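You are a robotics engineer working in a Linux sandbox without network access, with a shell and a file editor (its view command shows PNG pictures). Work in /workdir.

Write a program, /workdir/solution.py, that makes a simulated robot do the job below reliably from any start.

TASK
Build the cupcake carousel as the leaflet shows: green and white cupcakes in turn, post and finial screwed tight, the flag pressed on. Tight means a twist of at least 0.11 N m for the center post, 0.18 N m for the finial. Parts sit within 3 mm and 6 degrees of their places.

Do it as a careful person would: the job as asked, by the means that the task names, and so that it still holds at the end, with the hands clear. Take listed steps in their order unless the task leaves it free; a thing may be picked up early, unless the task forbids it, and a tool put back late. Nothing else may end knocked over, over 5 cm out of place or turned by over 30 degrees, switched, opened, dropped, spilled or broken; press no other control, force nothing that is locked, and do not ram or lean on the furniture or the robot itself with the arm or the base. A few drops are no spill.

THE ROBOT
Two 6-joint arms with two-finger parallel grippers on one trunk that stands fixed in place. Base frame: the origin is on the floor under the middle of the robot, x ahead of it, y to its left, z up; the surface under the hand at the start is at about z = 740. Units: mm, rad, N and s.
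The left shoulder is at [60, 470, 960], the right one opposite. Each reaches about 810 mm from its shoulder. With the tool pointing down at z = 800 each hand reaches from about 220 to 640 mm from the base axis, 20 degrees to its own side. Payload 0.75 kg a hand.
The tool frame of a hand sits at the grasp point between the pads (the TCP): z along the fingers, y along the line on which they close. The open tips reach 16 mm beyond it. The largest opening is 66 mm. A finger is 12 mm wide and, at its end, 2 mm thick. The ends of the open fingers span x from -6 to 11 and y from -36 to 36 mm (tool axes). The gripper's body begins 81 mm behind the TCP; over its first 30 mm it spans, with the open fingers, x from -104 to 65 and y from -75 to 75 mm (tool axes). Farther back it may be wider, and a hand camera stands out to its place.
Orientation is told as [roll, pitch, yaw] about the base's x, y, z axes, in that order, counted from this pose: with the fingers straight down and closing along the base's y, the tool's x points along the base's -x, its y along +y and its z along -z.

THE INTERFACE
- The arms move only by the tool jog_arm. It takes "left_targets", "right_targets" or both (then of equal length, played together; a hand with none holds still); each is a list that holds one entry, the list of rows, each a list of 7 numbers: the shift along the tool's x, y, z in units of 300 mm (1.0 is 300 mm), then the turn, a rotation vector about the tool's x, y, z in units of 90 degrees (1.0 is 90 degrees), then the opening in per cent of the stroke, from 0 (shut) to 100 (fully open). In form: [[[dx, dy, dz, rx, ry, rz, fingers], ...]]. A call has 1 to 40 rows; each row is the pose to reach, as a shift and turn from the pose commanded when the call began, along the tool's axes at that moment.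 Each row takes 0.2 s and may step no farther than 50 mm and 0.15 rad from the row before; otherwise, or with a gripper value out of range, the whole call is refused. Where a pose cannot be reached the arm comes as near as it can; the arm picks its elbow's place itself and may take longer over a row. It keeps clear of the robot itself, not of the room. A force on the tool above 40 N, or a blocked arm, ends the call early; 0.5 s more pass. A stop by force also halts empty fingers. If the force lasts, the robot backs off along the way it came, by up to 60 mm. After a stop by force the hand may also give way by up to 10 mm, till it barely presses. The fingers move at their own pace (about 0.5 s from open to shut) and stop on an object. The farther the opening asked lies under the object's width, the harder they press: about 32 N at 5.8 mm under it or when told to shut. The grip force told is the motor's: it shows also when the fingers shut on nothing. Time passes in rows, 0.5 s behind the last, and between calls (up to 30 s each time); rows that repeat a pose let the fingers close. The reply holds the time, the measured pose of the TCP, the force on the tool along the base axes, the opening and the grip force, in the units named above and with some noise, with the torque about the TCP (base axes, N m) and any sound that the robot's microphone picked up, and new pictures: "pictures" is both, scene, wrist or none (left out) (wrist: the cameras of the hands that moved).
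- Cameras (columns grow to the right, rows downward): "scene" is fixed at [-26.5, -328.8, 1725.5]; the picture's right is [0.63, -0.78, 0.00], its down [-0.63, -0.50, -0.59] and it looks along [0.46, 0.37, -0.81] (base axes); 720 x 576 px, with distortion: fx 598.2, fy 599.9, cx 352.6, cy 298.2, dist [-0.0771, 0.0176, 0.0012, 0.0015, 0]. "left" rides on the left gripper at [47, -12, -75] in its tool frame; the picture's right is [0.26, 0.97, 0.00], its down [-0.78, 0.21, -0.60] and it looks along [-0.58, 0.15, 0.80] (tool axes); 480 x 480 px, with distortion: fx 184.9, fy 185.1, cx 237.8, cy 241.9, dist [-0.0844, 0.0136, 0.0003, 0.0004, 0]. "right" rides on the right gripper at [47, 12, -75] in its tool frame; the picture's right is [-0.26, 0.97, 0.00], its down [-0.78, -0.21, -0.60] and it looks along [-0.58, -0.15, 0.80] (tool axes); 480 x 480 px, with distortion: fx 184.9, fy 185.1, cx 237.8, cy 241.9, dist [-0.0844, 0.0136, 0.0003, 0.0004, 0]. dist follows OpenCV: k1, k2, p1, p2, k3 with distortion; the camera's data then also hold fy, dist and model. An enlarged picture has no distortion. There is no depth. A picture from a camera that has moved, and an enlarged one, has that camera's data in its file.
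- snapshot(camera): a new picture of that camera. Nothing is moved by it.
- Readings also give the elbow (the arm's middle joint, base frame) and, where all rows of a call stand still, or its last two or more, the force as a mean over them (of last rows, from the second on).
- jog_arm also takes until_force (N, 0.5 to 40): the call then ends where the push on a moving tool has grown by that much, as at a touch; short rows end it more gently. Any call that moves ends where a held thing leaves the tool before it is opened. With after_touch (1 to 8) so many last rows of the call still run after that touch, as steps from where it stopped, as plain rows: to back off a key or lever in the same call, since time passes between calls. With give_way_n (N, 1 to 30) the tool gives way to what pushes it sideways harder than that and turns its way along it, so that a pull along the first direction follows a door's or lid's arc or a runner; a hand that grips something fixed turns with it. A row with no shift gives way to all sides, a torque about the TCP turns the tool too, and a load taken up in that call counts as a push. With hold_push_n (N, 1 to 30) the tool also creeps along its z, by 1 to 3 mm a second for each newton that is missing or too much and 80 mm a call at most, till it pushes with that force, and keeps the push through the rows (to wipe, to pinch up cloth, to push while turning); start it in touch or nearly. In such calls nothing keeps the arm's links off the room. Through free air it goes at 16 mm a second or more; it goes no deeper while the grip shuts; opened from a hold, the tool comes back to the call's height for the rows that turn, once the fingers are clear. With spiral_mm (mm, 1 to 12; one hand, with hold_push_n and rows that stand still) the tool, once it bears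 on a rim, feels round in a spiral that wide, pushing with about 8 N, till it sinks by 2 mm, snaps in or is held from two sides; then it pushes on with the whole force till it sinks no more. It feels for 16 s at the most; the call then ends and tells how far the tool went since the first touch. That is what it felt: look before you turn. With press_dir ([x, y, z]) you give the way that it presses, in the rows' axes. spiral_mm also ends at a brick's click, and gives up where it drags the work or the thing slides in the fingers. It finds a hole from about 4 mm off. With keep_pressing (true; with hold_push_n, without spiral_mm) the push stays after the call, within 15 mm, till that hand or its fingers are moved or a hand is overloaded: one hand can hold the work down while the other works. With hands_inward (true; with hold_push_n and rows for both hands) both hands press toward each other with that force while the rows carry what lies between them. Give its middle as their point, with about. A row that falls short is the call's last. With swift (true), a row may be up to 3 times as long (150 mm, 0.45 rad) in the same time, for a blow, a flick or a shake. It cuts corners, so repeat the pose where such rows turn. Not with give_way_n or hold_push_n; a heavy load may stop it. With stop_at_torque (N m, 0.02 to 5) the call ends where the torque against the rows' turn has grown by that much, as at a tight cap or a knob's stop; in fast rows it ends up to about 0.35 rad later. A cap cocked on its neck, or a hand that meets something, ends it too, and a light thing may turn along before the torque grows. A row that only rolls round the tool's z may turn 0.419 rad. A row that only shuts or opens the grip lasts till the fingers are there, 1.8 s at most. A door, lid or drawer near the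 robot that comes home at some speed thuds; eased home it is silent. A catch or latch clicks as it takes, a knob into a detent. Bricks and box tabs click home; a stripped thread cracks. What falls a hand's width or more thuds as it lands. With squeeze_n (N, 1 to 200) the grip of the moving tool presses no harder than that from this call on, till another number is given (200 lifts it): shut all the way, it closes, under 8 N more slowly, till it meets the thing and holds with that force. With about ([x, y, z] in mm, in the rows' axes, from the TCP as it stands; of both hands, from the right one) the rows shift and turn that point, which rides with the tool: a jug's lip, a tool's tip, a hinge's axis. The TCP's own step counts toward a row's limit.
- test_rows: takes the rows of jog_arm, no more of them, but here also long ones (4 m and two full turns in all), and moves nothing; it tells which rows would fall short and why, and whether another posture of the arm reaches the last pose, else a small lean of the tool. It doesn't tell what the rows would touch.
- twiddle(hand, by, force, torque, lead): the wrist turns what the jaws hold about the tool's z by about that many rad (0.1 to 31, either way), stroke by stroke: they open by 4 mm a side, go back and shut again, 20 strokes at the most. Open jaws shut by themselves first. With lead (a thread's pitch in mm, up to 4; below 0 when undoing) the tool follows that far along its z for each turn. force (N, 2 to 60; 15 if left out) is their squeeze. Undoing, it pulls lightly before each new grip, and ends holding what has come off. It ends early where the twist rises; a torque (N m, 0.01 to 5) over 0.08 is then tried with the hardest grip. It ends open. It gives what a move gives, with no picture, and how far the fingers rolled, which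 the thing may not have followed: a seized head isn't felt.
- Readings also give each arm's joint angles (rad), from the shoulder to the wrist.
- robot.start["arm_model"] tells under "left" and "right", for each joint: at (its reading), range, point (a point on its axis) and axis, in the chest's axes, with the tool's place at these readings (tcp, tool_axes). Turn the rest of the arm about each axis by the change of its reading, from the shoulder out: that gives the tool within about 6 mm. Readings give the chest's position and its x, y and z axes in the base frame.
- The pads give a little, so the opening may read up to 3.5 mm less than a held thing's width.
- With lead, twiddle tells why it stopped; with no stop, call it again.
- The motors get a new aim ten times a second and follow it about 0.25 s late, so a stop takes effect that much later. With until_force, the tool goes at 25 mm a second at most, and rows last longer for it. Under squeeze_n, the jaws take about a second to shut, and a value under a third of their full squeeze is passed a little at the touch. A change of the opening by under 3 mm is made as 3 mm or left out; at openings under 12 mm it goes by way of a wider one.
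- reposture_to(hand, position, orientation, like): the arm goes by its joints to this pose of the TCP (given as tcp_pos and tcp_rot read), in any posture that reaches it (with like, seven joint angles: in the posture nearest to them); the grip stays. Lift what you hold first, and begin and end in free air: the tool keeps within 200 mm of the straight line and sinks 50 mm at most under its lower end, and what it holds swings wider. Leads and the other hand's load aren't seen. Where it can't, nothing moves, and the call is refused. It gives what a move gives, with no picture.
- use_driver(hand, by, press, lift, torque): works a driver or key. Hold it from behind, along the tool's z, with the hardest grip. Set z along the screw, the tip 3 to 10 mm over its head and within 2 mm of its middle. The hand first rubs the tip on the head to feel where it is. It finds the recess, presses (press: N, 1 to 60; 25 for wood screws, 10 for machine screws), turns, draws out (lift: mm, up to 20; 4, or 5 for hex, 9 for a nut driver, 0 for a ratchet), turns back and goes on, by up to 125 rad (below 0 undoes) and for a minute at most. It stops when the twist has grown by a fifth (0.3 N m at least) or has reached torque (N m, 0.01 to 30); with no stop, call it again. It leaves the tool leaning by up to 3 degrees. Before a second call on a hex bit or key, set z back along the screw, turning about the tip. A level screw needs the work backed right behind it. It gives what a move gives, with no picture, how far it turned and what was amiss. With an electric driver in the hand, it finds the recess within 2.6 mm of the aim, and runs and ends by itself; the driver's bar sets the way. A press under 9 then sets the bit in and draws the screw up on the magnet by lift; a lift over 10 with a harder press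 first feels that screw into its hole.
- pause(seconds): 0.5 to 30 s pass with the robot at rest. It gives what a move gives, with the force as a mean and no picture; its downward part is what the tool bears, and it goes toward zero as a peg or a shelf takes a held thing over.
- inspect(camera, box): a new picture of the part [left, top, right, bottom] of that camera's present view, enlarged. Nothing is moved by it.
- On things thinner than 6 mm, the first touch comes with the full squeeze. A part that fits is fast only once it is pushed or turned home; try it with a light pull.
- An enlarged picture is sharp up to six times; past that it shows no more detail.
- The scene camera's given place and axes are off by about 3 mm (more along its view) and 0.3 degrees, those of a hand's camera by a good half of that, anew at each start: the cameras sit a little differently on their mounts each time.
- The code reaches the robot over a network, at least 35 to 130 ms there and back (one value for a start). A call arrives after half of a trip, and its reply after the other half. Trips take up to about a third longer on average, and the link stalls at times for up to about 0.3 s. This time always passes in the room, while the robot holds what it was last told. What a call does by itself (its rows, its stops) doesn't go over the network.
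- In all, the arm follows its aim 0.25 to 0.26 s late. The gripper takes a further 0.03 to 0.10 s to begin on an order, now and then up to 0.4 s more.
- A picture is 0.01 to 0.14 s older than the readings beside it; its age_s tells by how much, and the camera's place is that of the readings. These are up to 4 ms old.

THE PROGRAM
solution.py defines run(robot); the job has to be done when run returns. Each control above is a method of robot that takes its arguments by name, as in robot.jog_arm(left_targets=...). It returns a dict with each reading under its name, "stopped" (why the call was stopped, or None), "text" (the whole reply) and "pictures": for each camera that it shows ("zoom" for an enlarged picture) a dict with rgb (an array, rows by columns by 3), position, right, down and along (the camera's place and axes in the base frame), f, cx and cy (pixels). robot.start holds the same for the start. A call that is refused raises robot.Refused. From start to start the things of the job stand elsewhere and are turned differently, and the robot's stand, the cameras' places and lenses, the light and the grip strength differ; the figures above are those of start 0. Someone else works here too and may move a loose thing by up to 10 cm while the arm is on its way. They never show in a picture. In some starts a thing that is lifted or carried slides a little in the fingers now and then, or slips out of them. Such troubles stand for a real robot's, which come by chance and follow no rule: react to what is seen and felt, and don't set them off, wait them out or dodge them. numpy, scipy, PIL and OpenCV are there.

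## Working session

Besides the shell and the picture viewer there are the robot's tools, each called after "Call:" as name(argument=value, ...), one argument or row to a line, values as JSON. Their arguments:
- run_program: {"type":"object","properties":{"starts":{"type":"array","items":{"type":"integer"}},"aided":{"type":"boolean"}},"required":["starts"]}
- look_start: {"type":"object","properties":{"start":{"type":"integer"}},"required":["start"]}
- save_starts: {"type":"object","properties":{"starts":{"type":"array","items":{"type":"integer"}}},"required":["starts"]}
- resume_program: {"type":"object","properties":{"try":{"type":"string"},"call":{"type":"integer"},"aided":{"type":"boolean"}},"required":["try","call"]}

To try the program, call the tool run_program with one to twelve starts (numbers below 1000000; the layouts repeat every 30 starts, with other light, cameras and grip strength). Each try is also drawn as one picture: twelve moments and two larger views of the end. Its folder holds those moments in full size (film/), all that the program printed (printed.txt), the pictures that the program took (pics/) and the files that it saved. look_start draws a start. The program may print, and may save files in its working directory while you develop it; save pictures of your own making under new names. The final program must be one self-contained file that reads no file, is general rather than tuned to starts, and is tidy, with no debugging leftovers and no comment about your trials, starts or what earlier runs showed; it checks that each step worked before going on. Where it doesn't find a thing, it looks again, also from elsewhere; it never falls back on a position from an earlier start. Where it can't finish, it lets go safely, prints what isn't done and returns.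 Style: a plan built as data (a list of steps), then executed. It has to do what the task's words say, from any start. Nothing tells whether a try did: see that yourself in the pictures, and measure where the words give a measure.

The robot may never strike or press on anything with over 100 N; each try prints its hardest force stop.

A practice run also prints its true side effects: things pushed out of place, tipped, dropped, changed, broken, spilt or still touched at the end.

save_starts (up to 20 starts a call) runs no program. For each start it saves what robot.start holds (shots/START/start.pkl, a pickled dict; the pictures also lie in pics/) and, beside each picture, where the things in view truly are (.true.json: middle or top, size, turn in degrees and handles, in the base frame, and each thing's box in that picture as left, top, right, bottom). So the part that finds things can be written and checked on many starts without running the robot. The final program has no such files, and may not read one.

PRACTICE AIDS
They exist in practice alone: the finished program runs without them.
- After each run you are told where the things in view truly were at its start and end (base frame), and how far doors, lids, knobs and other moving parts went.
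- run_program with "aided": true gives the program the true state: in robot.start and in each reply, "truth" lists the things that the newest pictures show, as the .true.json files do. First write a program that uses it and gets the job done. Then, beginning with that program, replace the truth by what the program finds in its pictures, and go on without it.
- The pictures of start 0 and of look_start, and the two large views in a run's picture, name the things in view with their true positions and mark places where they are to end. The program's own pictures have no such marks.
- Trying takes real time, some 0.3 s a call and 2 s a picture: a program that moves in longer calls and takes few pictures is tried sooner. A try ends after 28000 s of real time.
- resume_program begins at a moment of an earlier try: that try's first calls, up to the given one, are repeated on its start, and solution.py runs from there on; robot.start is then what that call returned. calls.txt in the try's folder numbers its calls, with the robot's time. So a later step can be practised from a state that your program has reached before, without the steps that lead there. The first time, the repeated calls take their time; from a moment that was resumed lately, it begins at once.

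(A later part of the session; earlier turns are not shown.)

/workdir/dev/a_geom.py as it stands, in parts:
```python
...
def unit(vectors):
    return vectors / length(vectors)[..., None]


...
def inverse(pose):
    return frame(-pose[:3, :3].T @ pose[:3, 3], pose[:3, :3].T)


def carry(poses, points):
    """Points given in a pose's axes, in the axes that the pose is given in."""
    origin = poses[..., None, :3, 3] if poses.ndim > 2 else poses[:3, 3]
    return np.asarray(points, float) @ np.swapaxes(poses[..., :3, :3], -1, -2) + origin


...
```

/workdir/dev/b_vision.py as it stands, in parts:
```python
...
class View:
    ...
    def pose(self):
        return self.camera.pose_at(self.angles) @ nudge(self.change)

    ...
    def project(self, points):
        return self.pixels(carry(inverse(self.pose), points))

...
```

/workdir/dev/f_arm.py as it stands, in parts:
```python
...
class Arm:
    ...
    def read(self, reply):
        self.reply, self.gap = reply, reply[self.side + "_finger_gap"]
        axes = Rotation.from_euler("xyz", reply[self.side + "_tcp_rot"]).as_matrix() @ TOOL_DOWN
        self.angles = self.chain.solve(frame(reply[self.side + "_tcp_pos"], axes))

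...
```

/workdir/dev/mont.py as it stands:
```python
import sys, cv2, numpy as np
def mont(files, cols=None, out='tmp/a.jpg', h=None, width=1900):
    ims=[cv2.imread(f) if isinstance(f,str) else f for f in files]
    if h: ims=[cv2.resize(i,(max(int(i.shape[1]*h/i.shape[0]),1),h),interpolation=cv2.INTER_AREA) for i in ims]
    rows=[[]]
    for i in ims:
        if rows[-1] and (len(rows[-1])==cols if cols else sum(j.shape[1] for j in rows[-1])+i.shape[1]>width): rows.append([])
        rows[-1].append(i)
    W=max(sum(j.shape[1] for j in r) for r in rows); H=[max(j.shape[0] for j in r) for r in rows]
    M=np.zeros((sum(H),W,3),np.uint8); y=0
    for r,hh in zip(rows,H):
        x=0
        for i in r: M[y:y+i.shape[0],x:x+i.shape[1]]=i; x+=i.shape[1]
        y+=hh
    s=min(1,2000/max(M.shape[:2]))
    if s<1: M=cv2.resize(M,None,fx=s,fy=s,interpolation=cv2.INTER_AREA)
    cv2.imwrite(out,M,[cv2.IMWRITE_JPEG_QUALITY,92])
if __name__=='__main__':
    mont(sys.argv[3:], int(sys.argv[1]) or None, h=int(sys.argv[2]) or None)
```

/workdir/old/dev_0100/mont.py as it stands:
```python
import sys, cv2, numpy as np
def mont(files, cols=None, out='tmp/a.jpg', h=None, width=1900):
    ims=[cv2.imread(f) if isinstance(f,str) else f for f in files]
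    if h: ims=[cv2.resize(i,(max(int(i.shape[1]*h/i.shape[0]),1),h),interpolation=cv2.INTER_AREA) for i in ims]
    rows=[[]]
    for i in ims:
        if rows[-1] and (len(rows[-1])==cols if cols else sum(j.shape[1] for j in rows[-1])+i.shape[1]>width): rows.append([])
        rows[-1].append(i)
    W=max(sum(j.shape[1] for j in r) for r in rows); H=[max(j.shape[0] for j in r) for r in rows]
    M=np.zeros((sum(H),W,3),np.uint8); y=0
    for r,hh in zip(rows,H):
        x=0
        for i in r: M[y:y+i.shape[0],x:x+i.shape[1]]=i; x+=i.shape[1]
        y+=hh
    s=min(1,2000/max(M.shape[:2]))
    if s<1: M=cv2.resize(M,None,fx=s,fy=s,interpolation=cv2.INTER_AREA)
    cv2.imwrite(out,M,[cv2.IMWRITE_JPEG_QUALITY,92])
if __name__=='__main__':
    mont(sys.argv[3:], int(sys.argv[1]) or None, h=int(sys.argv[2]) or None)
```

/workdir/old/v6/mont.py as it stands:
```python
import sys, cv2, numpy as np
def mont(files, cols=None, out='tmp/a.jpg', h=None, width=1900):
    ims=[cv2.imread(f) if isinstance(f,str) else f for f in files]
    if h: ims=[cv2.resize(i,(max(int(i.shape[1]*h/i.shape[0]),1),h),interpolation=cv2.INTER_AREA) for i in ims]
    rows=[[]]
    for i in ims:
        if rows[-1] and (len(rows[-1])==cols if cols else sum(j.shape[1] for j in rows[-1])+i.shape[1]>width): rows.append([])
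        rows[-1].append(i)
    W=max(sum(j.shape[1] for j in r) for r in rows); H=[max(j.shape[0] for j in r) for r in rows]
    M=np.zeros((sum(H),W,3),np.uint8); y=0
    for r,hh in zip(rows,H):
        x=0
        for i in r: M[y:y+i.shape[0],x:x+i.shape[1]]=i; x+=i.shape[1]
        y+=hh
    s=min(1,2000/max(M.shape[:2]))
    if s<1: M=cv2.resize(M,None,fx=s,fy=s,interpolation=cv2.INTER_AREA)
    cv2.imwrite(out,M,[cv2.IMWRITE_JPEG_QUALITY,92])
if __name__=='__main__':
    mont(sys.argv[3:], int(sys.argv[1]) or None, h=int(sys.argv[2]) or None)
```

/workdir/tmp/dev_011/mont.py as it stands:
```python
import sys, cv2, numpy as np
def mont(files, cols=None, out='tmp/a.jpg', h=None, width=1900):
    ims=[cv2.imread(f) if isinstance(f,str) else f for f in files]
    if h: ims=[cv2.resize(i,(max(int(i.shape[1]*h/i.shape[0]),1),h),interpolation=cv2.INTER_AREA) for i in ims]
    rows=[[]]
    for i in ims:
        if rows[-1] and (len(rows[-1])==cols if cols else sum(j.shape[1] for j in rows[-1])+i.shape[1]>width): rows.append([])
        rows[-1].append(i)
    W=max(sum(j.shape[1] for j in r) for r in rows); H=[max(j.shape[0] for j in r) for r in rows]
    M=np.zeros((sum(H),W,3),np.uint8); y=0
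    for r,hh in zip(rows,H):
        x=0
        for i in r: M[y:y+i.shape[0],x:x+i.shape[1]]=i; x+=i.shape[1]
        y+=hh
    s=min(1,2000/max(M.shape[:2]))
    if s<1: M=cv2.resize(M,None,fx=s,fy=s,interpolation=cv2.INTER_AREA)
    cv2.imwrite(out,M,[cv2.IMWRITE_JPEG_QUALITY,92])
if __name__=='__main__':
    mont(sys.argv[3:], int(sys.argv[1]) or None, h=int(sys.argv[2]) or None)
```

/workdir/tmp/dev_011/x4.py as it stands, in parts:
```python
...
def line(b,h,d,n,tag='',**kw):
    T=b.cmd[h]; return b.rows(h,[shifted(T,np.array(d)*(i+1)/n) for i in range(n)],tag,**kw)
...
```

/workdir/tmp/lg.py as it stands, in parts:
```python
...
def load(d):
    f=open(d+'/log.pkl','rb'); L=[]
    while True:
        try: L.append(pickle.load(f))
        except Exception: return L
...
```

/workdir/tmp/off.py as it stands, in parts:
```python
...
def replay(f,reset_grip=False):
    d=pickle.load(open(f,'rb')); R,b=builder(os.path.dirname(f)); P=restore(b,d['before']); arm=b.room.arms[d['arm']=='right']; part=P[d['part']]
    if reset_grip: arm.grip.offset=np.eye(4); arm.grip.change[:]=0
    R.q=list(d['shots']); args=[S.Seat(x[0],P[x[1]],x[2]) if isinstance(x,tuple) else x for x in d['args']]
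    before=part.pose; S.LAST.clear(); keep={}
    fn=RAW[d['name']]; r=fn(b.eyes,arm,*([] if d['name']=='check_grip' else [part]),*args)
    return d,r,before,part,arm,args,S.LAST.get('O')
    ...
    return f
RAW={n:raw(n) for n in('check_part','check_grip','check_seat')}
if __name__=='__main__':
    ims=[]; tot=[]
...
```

View /workdir/tmp/a.jpg

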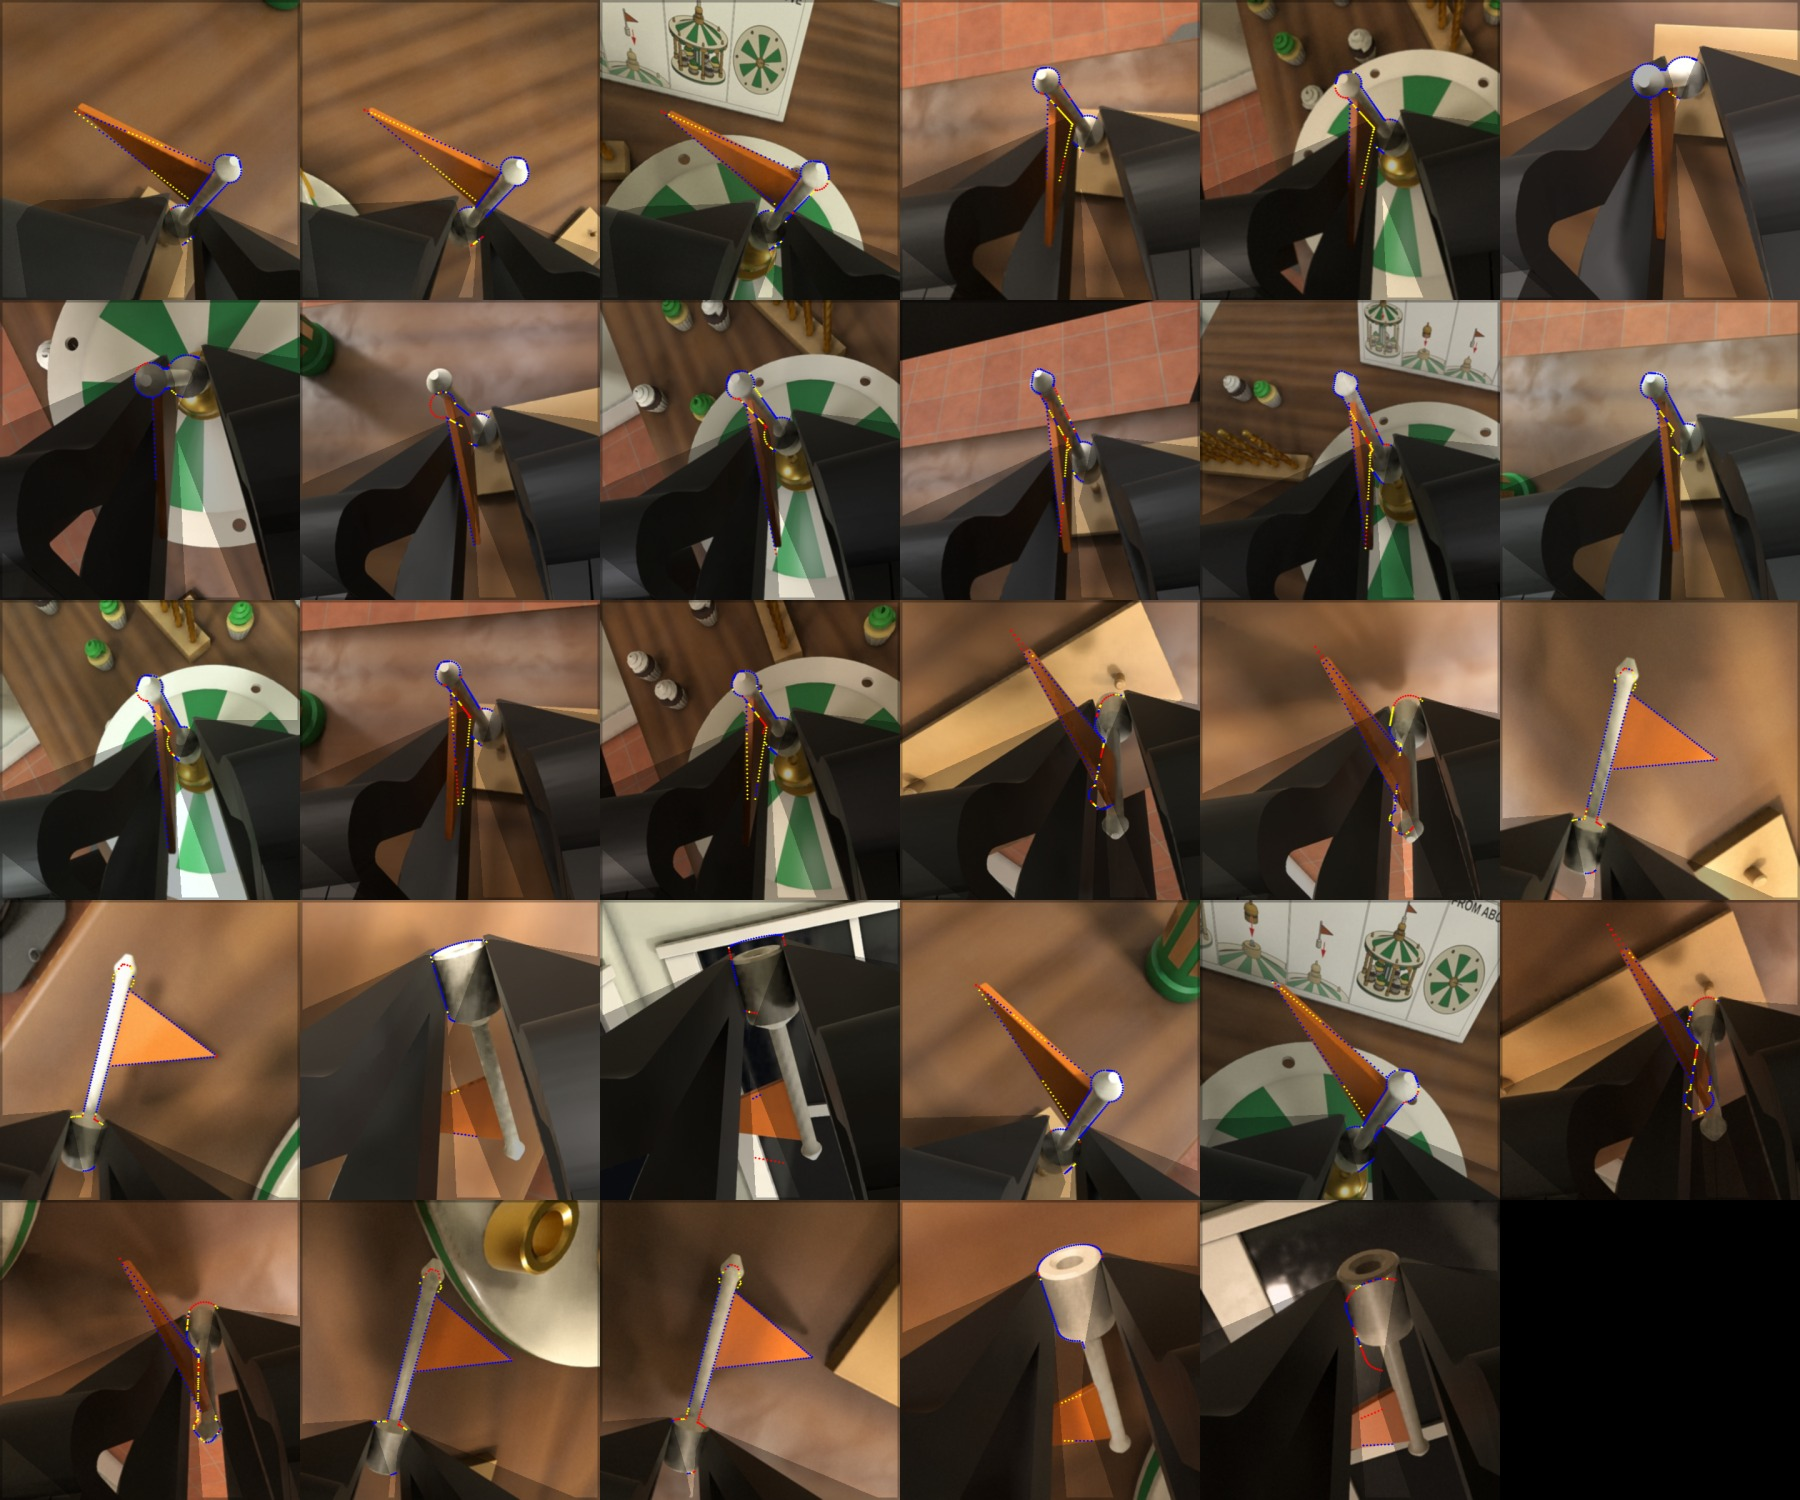

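```bash
cd /workdir; cat > tmp/off2.py <<'EOF'
exec(open('/workdir/tmp/off.py').read().split("if __name__")[0])
ims=[]
for f in sorted(glob.glob('/workdir/runs/012_start[59]/s0*.pkl')):
    d=pickle.load(open(f,'rb'))
    if d['name']!='check_part' or d['result']<.75: continue
    d,r,before,part,arm,args,O=replay(f)
    if not part.lying: continue
    v=O[0,0].view
    # rectify on the plane through the axis that faces the camera, and on the pennant's plane
    zs,xs=np.meshgrid(np.arange(66,-4,-.1),np.arange(-10,42,.1),indexing='ij')
    P=np.stack([xs,0*xs,zs],-1); px=v.project(S.carry(part.pose,P.reshape(-1,3))).reshape(*xs.shape,2)
    im=cv2.remap(v.rgb[...,::-1].copy(),np.float32(px),None,cv2.INTER_CUBIC)
    for z in range(0,66,5): cv2.line(im,(0,int((66-z)*10)),(520,int((66-z)*10)),(255,255,0),1); cv2.putText(im,str(z),(470,int((66-z)*10)-2),0,.5,(255,255,0))
    for x in range(-10,42,5): cv2.line(im,(int((x+10)*10),0),(int((x+10)*10),700),(255,255,0),1)
    e=S.unit(S.inverse(part.pose)[:3,:3]@(v.pose[:3,3]-part.middle)); cv2.putText(im,str(e.round(2)),(200,690),0,.6,(255,255,255)); ims.append((abs(e[1]),im))
ims.sort(key=lambda x:-x[0]); mont([i for _,i in ims[:3]],None,'/workdir/tmp/a.jpg')
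EOF
timeout 250 python3 tmp/off2.py
```

```text
(no output)
```

View /workdir/tmp/a.jpg

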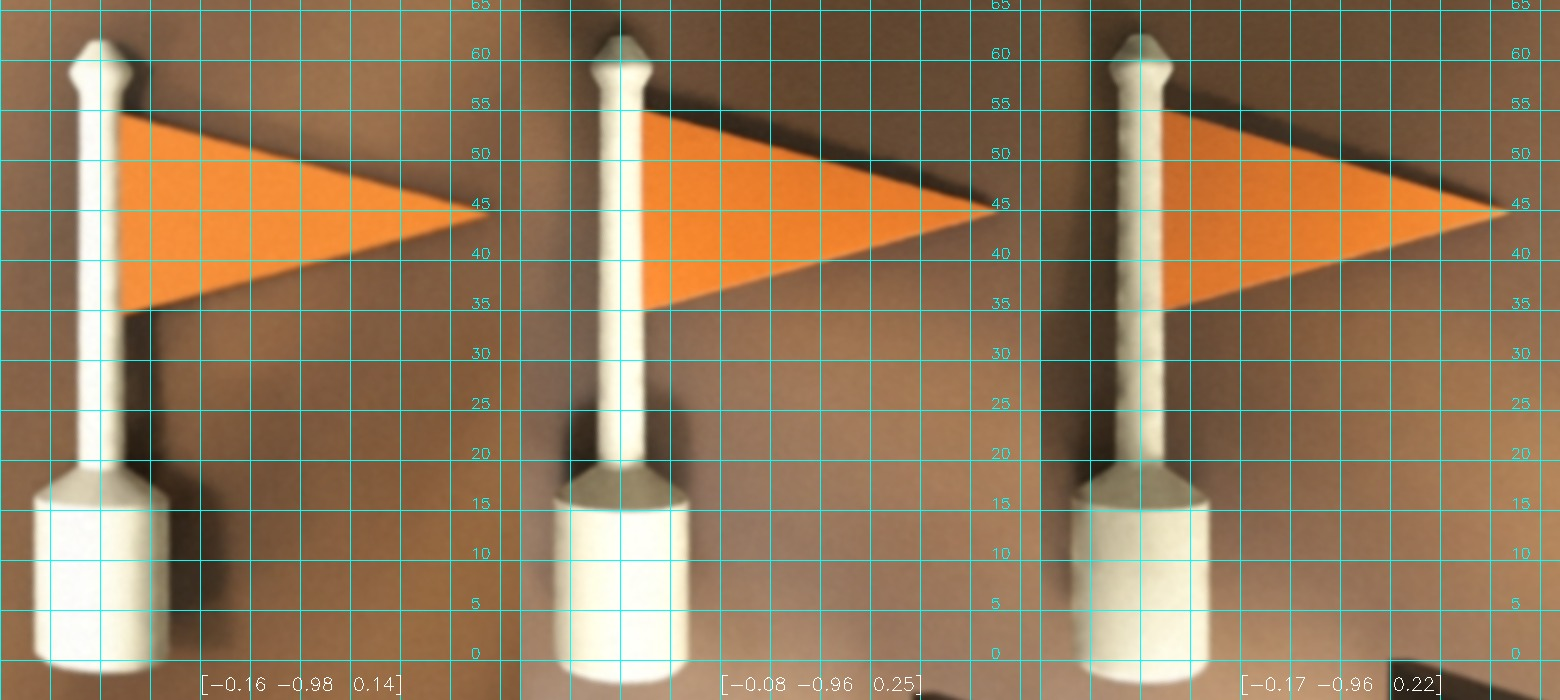

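```bash
cd /workdir && wc -l dev/*.py && cat dev/a_geom.py dev/b_vision.py
```

```text
   105 dev/a_geom.py
   307 dev/b_vision.py
    95 dev/c_kin.py
   107 dev/d_parts.py
    34 dev/dbg.py
   145 dev/e_find.py
   193 dev/f_arm.py
    33 dev/fake.py
   228 dev/g_plan.py
   309 dev/h_eyes.py
   262 dev/i_hands.py
   144 dev/j_job.py
    43 dev/mock.py
    19 dev/mont.py
    27 dev/x1.py
    49 dev/x2.py
    43 dev/x3.py
    48 dev/x4.py
    46 dev/x5.py
    52 dev/x6.py
    13 dev/x7.py
     2 dev/x8.py
    86 dev/x_hook.py
    49 dev/x_lib.py
    35 dev/x_lib2.py
    35 dev/x_log.py
     5 dev/x_watch.py
  2514 total
import contextlib
import functools
import itertools
from dataclasses import dataclass

import cv2
import numpy as np
from scipy.sparse.csgraph import dijkstra
from scipy.spatial import ConvexHull
from scipy.spatial.transform import Rotation

# ---------------------------------------------------------------- geometry (mm and rad; poses are 4 x 4)

X, Y, Z = np.eye(3)
DEG = np.pi / 180
TOOL_DOWN = np.diag([-1.0, 1.0, -1.0])


def length(vectors):
    return np.linalg.norm(vectors, axis=-1)


def unit(vectors):
    return vectors / length(vectors)[..., None]


def turn(vector):
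    return cv2.Rodrigues(np.asarray(vector, float))[0]


def about(axis, angles):
    """Rotations about the x, y or z axis (0, 1 or 2)."""
    i, j = (axis + 1) % 3, (axis + 2) % 3
    rotations = np.zeros(np.shape(angles) + (3, 3))
    rotations[..., axis, axis] = 1
    rotations[..., i, i] = rotations[..., j, j] = np.cos(angles)
    rotations[..., j, i], rotations[..., i, j] = np.sin(angles), -np.sin(angles)
    return rotations


def frame(position=(0, 0, 0), rotation=np.eye(3)):
    pose = np.zeros(np.broadcast_shapes(np.shape(position)[:-1], rotation.shape[:-2]) + (4, 4))
    pose[..., :3, :3], pose[..., :3, 3], pose[..., 3, 3] = rotation, position, 1
    return pose


def inverse(pose):
    return frame(-pose[:3, :3].T @ pose[:3, 3], pose[:3, :3].T)


def carry(poses, points):
    """Points given in a pose's axes, in the axes that the pose is given in."""
    origin = poses[..., None, :3, 3] if poses.ndim > 2 else poses[:3, 3]
    return np.asarray(points, float) @ np.swapaxes(poses[..., :3, :3], -1, -2) + origin


def nudge(change):
    """The pose made of a shift (first three numbers) and a turn (last three)."""
    return frame(change[:3], turn(change[3:]))


def change_of(pose):
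    return np.r_[pose[:3, 3], Rotation.from_matrix(pose[:3, :3]).as_rotvec()]


def raised(pose, height):
    return frame(np.multiply.outer(height, Z)) @ pose


def spun(angles):
    return frame(rotation=about(2, angles))


def heading(vectors):
    return np.arctan2(vectors[..., 1], vectors[..., 0])


def level(angles):
    return about(2, angles)[..., 0]


def wrap(angle, period=2 * np.pi):
    return (angle + period / 2) % period - period / 2


def slant(pose):
    """The angle between a part's axis and the vertical."""
    return np.arccos(np.clip(pose[2, 2], -1, 1))


def swing(start, end):
    """The shortest rotation that takes one direction into another."""
    axis = np.cross(start, end)
    return turn(axis / max(length(axis), 1e-12) * np.arctan2(length(axis), start @ end))


def tool_axes(bearing, lean):
    """Fingers pointing down and leaning towards a bearing; they close along a level line."""
    return about(2, bearing) @ about(1, -lean) @ TOOL_DOWN


def blend(start, end, count):
    """Evenly spaced poses after start, up to end."""
    change = change_of(inverse(start) @ end)
    return np.array([start @ nudge(change * share) for share in np.arange(1, count + 1) / count])


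# ---------------------------------------------------------------- pictures and outlines

BRASS, WHITE, PALE, GREEN, STEEL, HOLE, CAKE, DARK, ORANGE, WOOD, MIRROR, NOTHING = range(12)


class Shape:
    """Turned pieces (x, y, material, [(radius, height), ...]) and marks drawn on them, true to so many mm."""

    def __init__(self, pieces, marks=np.zeros((0, 10)), roughness=0.25):
        faces, rims = [], []
        for x, y, material, profile in pieces:
            profile = np.array(profile, float)
            steps = np.diff(profile, axis=0)
            normals = unit(np.c_[steps[:, 1], -steps[:, 0]])
            for (r0, z0), (r1, z1) in zip(profile, profile[1:]):
                faces.append((x, y, r0, z0, r1, z1 + 0.01 * (z1 == z0), material))
            for k in range(1, len(profile) - 1):
                rims.append((x, y, *profile[k], *normals[k - 1], *normals[k], material))
        self.faces, self.rims, self.marks, self.roughness = np.array(faces), np.array(rims), marks, roughness
        r0, z0, r1, z1 = self.faces.T[2:6]
        self.middle = Z * np.average((z0 + z1) / 2, weights=(z1 - z0) * (r0 * r0 + r0 * r1 + r1 * r1))
        self.radius, self.wide = np.hypot(r0.max(), np.abs(z0 - self.middle[2]).max()), r0.max() > 50

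    def cast(self, eye, rays):
        """Distance and material of the first surface along each unit ray."""
        x, y, r0, z0, r1, z1, material = self.faces.T
        slope = (r1 - r0) / (z1 - z0)
        ex, ey, er = eye[0] - x, eye[1] - y, r0 + slope * (eye[2] - z0)
        dx, dy, dz = rays.T[:, :, None]
        a = dx * dx + dy * dy - (slope * dz) ** 2
        b = dx * ex + dy * ey - slope * dz * er
        square = b * b - a * (ex * ex + ey * ey - er * er)
        root = np.sqrt(np.maximum(square, 0))
        nearest = np.full(a.shape, np.inf)
        for distance in ((-b - root) / a, (-b + root) / a):
            z = eye[2] + distance * dz
            hit = (square > 0) & (distance > 0) & ((z - z0) * (z - z1) <= 0)
            nearest = np.where(hit, np.minimum(nearest, distance), nearest)
        distance = nearest.min(1)
        return distance, np.where(np.isfinite(distance), material[nearest.argmin(1)], NOTHING)

    def outline(self, eye, spacing):
        """Rows of point, tangent, outward direction and material along the silhouette, so many rad apart."""
        def spread(table, spans, middles, least):
            counts = np.clip(np.round(spans / (spacing * length(middles - eye))), least, 150).astype(int)
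            owner = np.repeat(np.arange(len(table)), counts)
            return table[owner].T, (np.arange(len(owner)) - (np.cumsum(counts) - counts)[owner] + 0.5) / counts[owner]

        walls = self.faces[self.faces[:, 5] > self.faces[:, 3]]
        (x, y, r0, z0, r1, z1, material), share = spread(walls, length(walls[:, 4:6] - walls[:, 2:4]),
                                                         walls[:, [0, 1, 3]], 0)
        axis = np.c_[x, y, z0]
        cosine = (r0 + (eye[2] - z0) * (r1 - r0) / (z1 - z0)) / length((eye - axis)[:, :2])
        rows = [self.marks[::max(1, int(spacing * length(eye)))]]
        for side in (-1, 1):
            out = level(heading(eye - axis) + side * np.arccos(np.clip(cosine, -1, 1)))
            up = out * (r1 - r0)[:, None] + np.outer(z1 - z0, Z)
            normal = out * (z1 - z0)[:, None] - np.outer(r1 - r0, Z)
            rows.append(np.c_[axis + out * r0[:, None] + up * share[:, None], unit(up), unit(normal),
                              material][np.abs(cosine) < 1])
        (x, y, r, z, out0, up0, out1, up1, material), share = spread(self.rims, 2 * np.pi * self.rims[:, 2],
                                                                     self.rims[:, [0, 1, 3]], 8)
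        out = level(2 * np.pi * share)
        points = np.c_[x, y, z] + out * r[:, None]
        below, above = out * out0[:, None] + np.outer(up0, Z), out * out1[:, None] + np.outer(up1, Z)
        seen = ((eye - points) * below).sum(1) * ((eye - points) * above).sum(1) < 0
        rows = np.vstack(rows + [np.c_[points, np.cross(Z, out), unit(below + above), material][seen]])
        return rows[rows[:, 9] != MIRROR]


def ramp(values, low, high):
    return np.clip((values - low) / (high - low), 0, 1)


class View:
    """A picture, its camera model, and maps of how much each pixel looks like a material."""

    def __init__(self, picture, camera):
        self.camera, self.angles, self.change = camera, camera.arm.angles if camera.arm else None, np.zeros(6)
        self.focal = np.array([picture["f"], picture.get("fy", picture["f"])])
        self.centre = np.array([picture["cx"], picture["cy"]])
        self.distortion = np.array(picture.get("dist", np.zeros(5)), float)
        self.size = np.array(picture["rgb"].shape[1::-1])
        self.rgb = cv2.GaussianBlur(np.uint8(picture["rgb"]), (0, 0), 0.8)
        self.open = np.pad(np.ones(self.size[::-1] - 8, np.uint8), 4)
        self.maps, self.screens = {}, []

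    @property
    def pose(self):
        return self.camera.pose_at(self.angles) @ nudge(self.change)

    def freedom(self, shift, tilt):
        """How far its pose may be off, as an unknown of a fit."""
        return self.change, [shift] * 3 + [tilt] * 3

    def map(self, material, absolute=False):
        """In thousandths: a map that falls across a material's edge or, if absolute, is 1 on it and else 0."""
        if (material, absolute) not in self.maps:
            red, green, blue = cv2.split(np.log(self.rgb / np.float32(self.camera.tint) + 4))
            warm, leafy, yellow = red - blue, green - red, green - blue
            falling = {
                BRASS: lambda: np.minimum(warm, 1.8) + 0.5 * np.minimum(leafy + 0.3, 0),
                WHITE: lambda: 0.7 * blue - 0.6 * np.abs(warm) - 0.6 * np.abs(leafy),
                GREEN: lambda: 1.2 * np.clip(leafy, -0.1, 0.9),
                STEEL: lambda: -np.abs(warm),
                HOLE: lambda: -0.7 * green,
                CAKE: lambda: 0.6 * green + yellow,
                DARK: lambda: -0.7 * green,
                ORANGE: lambda: 0.5 * warm - leafy,
            }
            showing = {
                BRASS: lambda: ramp(yellow, 0.45, 0.75) * ramp(leafy, 0.15, 0) * ramp(leafy, -0.9, -0.65),
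                WHITE: lambda: ramp(np.abs(warm) + np.abs(leafy), 0.45, 0.25) * ramp(green, 4.4, 4.8),
                GREEN: lambda: ramp(leafy, 0.2, 0.5),
                ORANGE: lambda: ramp(leafy, -0.45, -0.7) * ramp(warm, 0.9, 1.3),
                WOOD: lambda: ramp(warm, 0.2, 0.35) * ramp(leafy, -0.05, -0.15) * ramp(yellow, 0.7, 0.5),
            }
            formula = (showing if absolute else falling)[WHITE if material == PALE else material]
            self.maps[material, absolute] = np.int16(1000 * formula())
        return self.maps[material, absolute]

    def pixels(self, points):
        """Pixels of points given in the camera's own axes."""
        flat = np.clip(points[..., :2] / np.maximum(points[..., 2:], 1.0), -9, 9)
        if self.distortion.any():
            k1, k2, p1, p2, _ = self.distortion
            x, y = flat[..., 0], flat[..., 1]
            r2 = x * x + y * y
            gain = 1 + k1 * r2 + k2 * r2 * r2
            flat = np.stack([x * gain + 2 * p1 * x * y + p2 * (r2 + 2 * x * x),
                             y * gain + p1 * (r2 + 2 * y * y) + 2 * p2 * x * y], -1)
        return flat * self.focal + self.centre

    def project(self, points):
        return self.pixels(carry(inverse(self.pose), points))

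    def sharpness(self, point):
        """Pixels for each mm at a point; 0 if it is hidden."""
        return self.sees(self.project([point]))[0] * self.focal[0] / length(point - self.pose[:3, 3])

    def mask(self, body, image=None):
        """Leaves out the pixels in which the hull of these points shows."""
        local = carry(inverse(self.pose), body)
        local = local[local[:, 2] > 6]
        if len(local) > 2:
            flat = local[:, :2] / local[:, 2:]
            flat /= np.maximum(length(flat) / 4, 1)[:, None]
            hull = cv2.convexHull(np.float32(flat))[:, 0]
            border = np.linspace(hull, np.roll(hull, -1, 0), 6, axis=1).reshape(-1, 2)
            outline = np.int32(self.pixels(100 * np.c_[border, np.ones(len(border))]))
            cv2.fillPoly(self.open if image is None else image, [outline], 0)

    def screen(self, body):
        """Notes that the hull of these points hides what lies behind it."""
        self.mask(body)
        self.screens.append(ConvexHull(carry(inverse(self.pose), body)).equations)

    def shows(self, points):
        """Whether points, given in the camera's own axes, are in the picture and behind no screen."""
        pixels = self.pixels(points)
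        shown = (points[:, 2] > 8) & ((pixels > 4) & (pixels < self.size - 4)).all(1)
        doubtful = np.flatnonzero(shown & ~self.sees(pixels))
        for planes in self.screens if len(doubtful) else ():
            rates = points[doubtful] @ planes[:, :3].T
            crossings = -planes[:, 3] / rates
            shown[doubtful] &= np.where(rates < 0, crossings, 0).max(1) > np.where(rates > 0, crossings, 1).min(1)
        return shown

    def sees(self, pixels, image=None):
        column, row = np.clip(pixels, 0, self.size - 1).astype(int).T
        return (self.open if image is None else image)[row, column].T > 0

    @staticmethod
    def sample(image, pixels):
        count = pixels.size // 2
        grid = np.resize(np.float32(pixels), (count // 1000 + 1, 1000, 2))
        values = cv2.remap(image, grid, None, cv2.INTER_LINEAR, borderMode=cv2.BORDER_REPLICATE)
        return np.float32(values.reshape(-1, *image.shape[2:])[:count].reshape(pixels.shape[:-1] + image.shape[2:]))


class Outline:
    """The edges that a shape should show in a view, and where the picture has them."""

    def __init__(self, view, shape, pose, others=()):
        self.view = view
        eye = inverse(pose)[:3, 3]
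        rows = shape.outline(eye, (6 if shape.wide else 4) / view.focal[0])
        rows = rows[view.shows(carry(pose, rows[:, :3]))]
        rays = rows[:, :3] - eye
        across = unit(np.cross(rays, rows[:, 3:6]))
        facing = (across * rows[:, 6:9]).sum(1)
        across *= np.sign(facing)[:, None]
        scale, keep = view.focal[0] / length(rays), np.abs(facing) > 0.25
        for gap in (1.0, 3.5):
            beside = unit(rays + across * (gap / scale)[:, None]) @ pose[:3, :3].T
            for other, other_pose in [(shape, pose), *others]:
                middle = carry(other_pose, other.middle)
                near = np.flatnonzero(keep & (length(np.cross(beside, middle)) < other.radius))
                if len(near):
                    back = inverse(other_pose)
                    depth, material = other.cast(back[:3, 3], beside[near] @ back[:3, :3].T)
                    keep[near] = (material != rows[near, 9]) & (depth > length(rays[near]) - 3 * gap / scale[near] - 1.5)
        self.points, self.material, self.scale = rows[keep, :3], rows[keep, 9].astype(int), scale[keep]
        self.pixels = view.pixels(carry(pose, self.points))
        motion = np.stack([view.pixels(carry(pose, self.points + 0.01 * axis)) - self.pixels for axis in (X, Y, Z)], 1)
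        self.normals = unit(np.einsum("na,nab->nb", rows[keep, 3:6], motion))[:, ::-1] * [1, -1]
        self.normals *= np.sign(np.einsum("na,nab,nb->n", across[keep], motion, self.normals))[:, None]
        gradient = np.einsum("nab,nb->na", motion, self.normals) / 0.01
        self.jacobian = np.c_[gradient, np.cross(self.points, gradient)]
        self.noise = np.hypot(0.7, shape.roughness * self.scale)
        self.misses = self.weight = np.zeros(len(self.points))
        self.reach = 3

    def search(self, millimetres):
        """Looks for each edge that near to where it should be."""
        if not len(self.points):
            return
        view = self.view
        self.reach = reach = int(np.clip(millimetres * np.median(self.scale), 3, 40))
        offsets = np.arange(-reach - 4, reach + 5.0)
        lines = self.pixels[:, None] + offsets[:, None] * self.normals[:, None]
        strips = np.array([lines + side * self.normals[:, None, ::-1] * [1, -1] for side in (-1.5, 0, 1.5)])
        looks = np.zeros(strips.shape[1:3])
        for material in np.unique(self.material):
            own = self.material == material
            looks[own] = view.sample(view.map(material), strips[:, own]).mean(0) / 1000
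        drop = (looks[:, 2:-6] + looks[:, 3:-5] - looks[:, 5:-3] - looks[:, 6:-2]) / 2
        drop = np.where(self.material[:, None] == PALE, np.maximum(drop, -0.7 * drop), drop)
        best = (np.minimum(drop, 0.4 + 0.3 * drop) * np.exp(-0.5 * (offsets[4:-4] / (reach + 1.0)) ** 2)).argmax(1)
        rows = np.arange(len(best))
        near = view.sample(view.rgb, strips[:, rows[:, None], best[:, None] + np.arange(1, 8)]).mean(0)
        outer, contrast = near[:, -1] / view.camera.tint, (near[:, 0] - near[:, -1]) / view.camera.tint
        share = ((near / view.camera.tint - outer[:, None]) * contrast[:, None]).sum(2) / ((contrast ** 2).sum(1)[:, None] + 1)
        self.misses = -offsets[best + 4] - np.clip(np.clip(share, 0, 1).sum(1) - 3.5, -1.5, 1.5)
        on_robot = (outer.max(1) < 62) & (outer.max(1) + 6 < 1.3 * (outer.min(1) + 6)) & view.sees(self.pixels)
        self.weight = ramp(drop[rows, best], 0.08, 0.28) * ~on_robot

    def matched(self):
        return float((self.weight * (np.abs(self.misses) < 2 * self.noise)).sum())

    def best_slide(self, reach):
        """The shift in the picture, of so many pixels at most, that fits the edges best."""
        step = max(1.0, reach / 14)
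        grid = np.arange(-reach, reach + 0.1, step)
        slides = np.array(list(itertools.product(grid, grid)))
        total = -1e-3 * length(slides)
        for material in np.unique(self.material):
            own = np.flatnonzero(self.material == material)
            looks = cv2.GaussianBlur(self.view.map(material), (0, 0), 0.6 * step)
            pixels, gap = self.pixels[own] + slides[:, None], (1.5 + 0.6 * step) * self.normals[own]
            drop = self.view.sample(looks, pixels - gap) - self.view.sample(looks, pixels + gap)
            total += np.clip(drop / 1000, -0.3, 0.5).sum(1)
        return slides[total.argmax()]


def fit(views, parts, unknowns, reaches, others=()):
    """Lays the parts' outlines on the views' edges by changing the unknowns in place.

    An unknown is a vector that the poses depend on, with its likely size. The outlines are searched within each
    reach (mm) in turn. Returns them, by view and part.
    """
    sizes = np.concatenate([size for _, size in unknowns]).astype(float)
    free = np.flatnonzero(sizes)
    values = np.concatenate([vector for vector, _ in unknowns])

    def poses_at(values, things):
        for (vector, _), piece in zip(unknowns, np.split(values, np.cumsum([len(v) for v, _ in unknowns]))):
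            vector[:] = piece
        return np.array([inverse(view.pose) for view in views])[:, None] @ np.array([thing.pose for thing in things])

    def effect(index):
        step = back @ poses_at(values + 1e-3 * sizes * (np.arange(len(sizes)) == index), parts)
        return 1e3 * step[..., [0, 1, 2, 2, 0, 1], [3, 3, 3, 1, 2, 0]]

    back = np.linalg.inv(poses_at(values, parts))
    effects = np.stack([effect(index) for index in free], -1)
    things = list(parts) + [other for other in others if other not in parts]
    for reach in reaches:
        outlines = np.empty((len(views), len(parts)), object)
        for row, poses in enumerate(poses_at(values, things)):
            placed = [(thing.kind.shape, pose) for thing, pose in zip(things, poses)]
            for column in range(len(parts)):
                outline = outlines[row, column] = Outline(views[row], *placed[column],
                                                          placed[:column] + placed[column + 1:])
                outline.search(reach)
        for strictness in (1, 2, 4):
            curvature, slope, jacobians = np.eye(len(free)), values[free] / sizes[free], []
            for outline, effect_on in zip(outlines.flat, effects.reshape(-1, 6, len(free))):
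                tolerance = np.maximum(outline.reach / strictness, 1.2 * outline.noise)
                weight = outline.weight / (1 + (outline.misses / tolerance) ** 2) ** 2
                weight /= np.maximum(outline.noise, outline.reach / 4) ** 2 * (1 + outline.weight.sum() / 40)
                jacobians.append(outline.jacobian @ effect_on)
                curvature += (jacobians[-1].T * weight) @ jacobians[-1]
                slope += (jacobians[-1].T * weight) @ outline.misses
            step = -np.linalg.solve(curvature, slope)
            values[free] += step * sizes[free]
            for outline, jacobian in zip(outlines.flat, jacobians):
                outline.misses = outline.misses + jacobian @ step
    poses_at(values, parts)
    return outlines


def agreement(outlines):
    """The share of the outlines' points that lie on edges of the pictures."""
    return sum(outline.matched() for outline in outlines) / (sum(len(outline.points) for outline in outlines) + 12)
```

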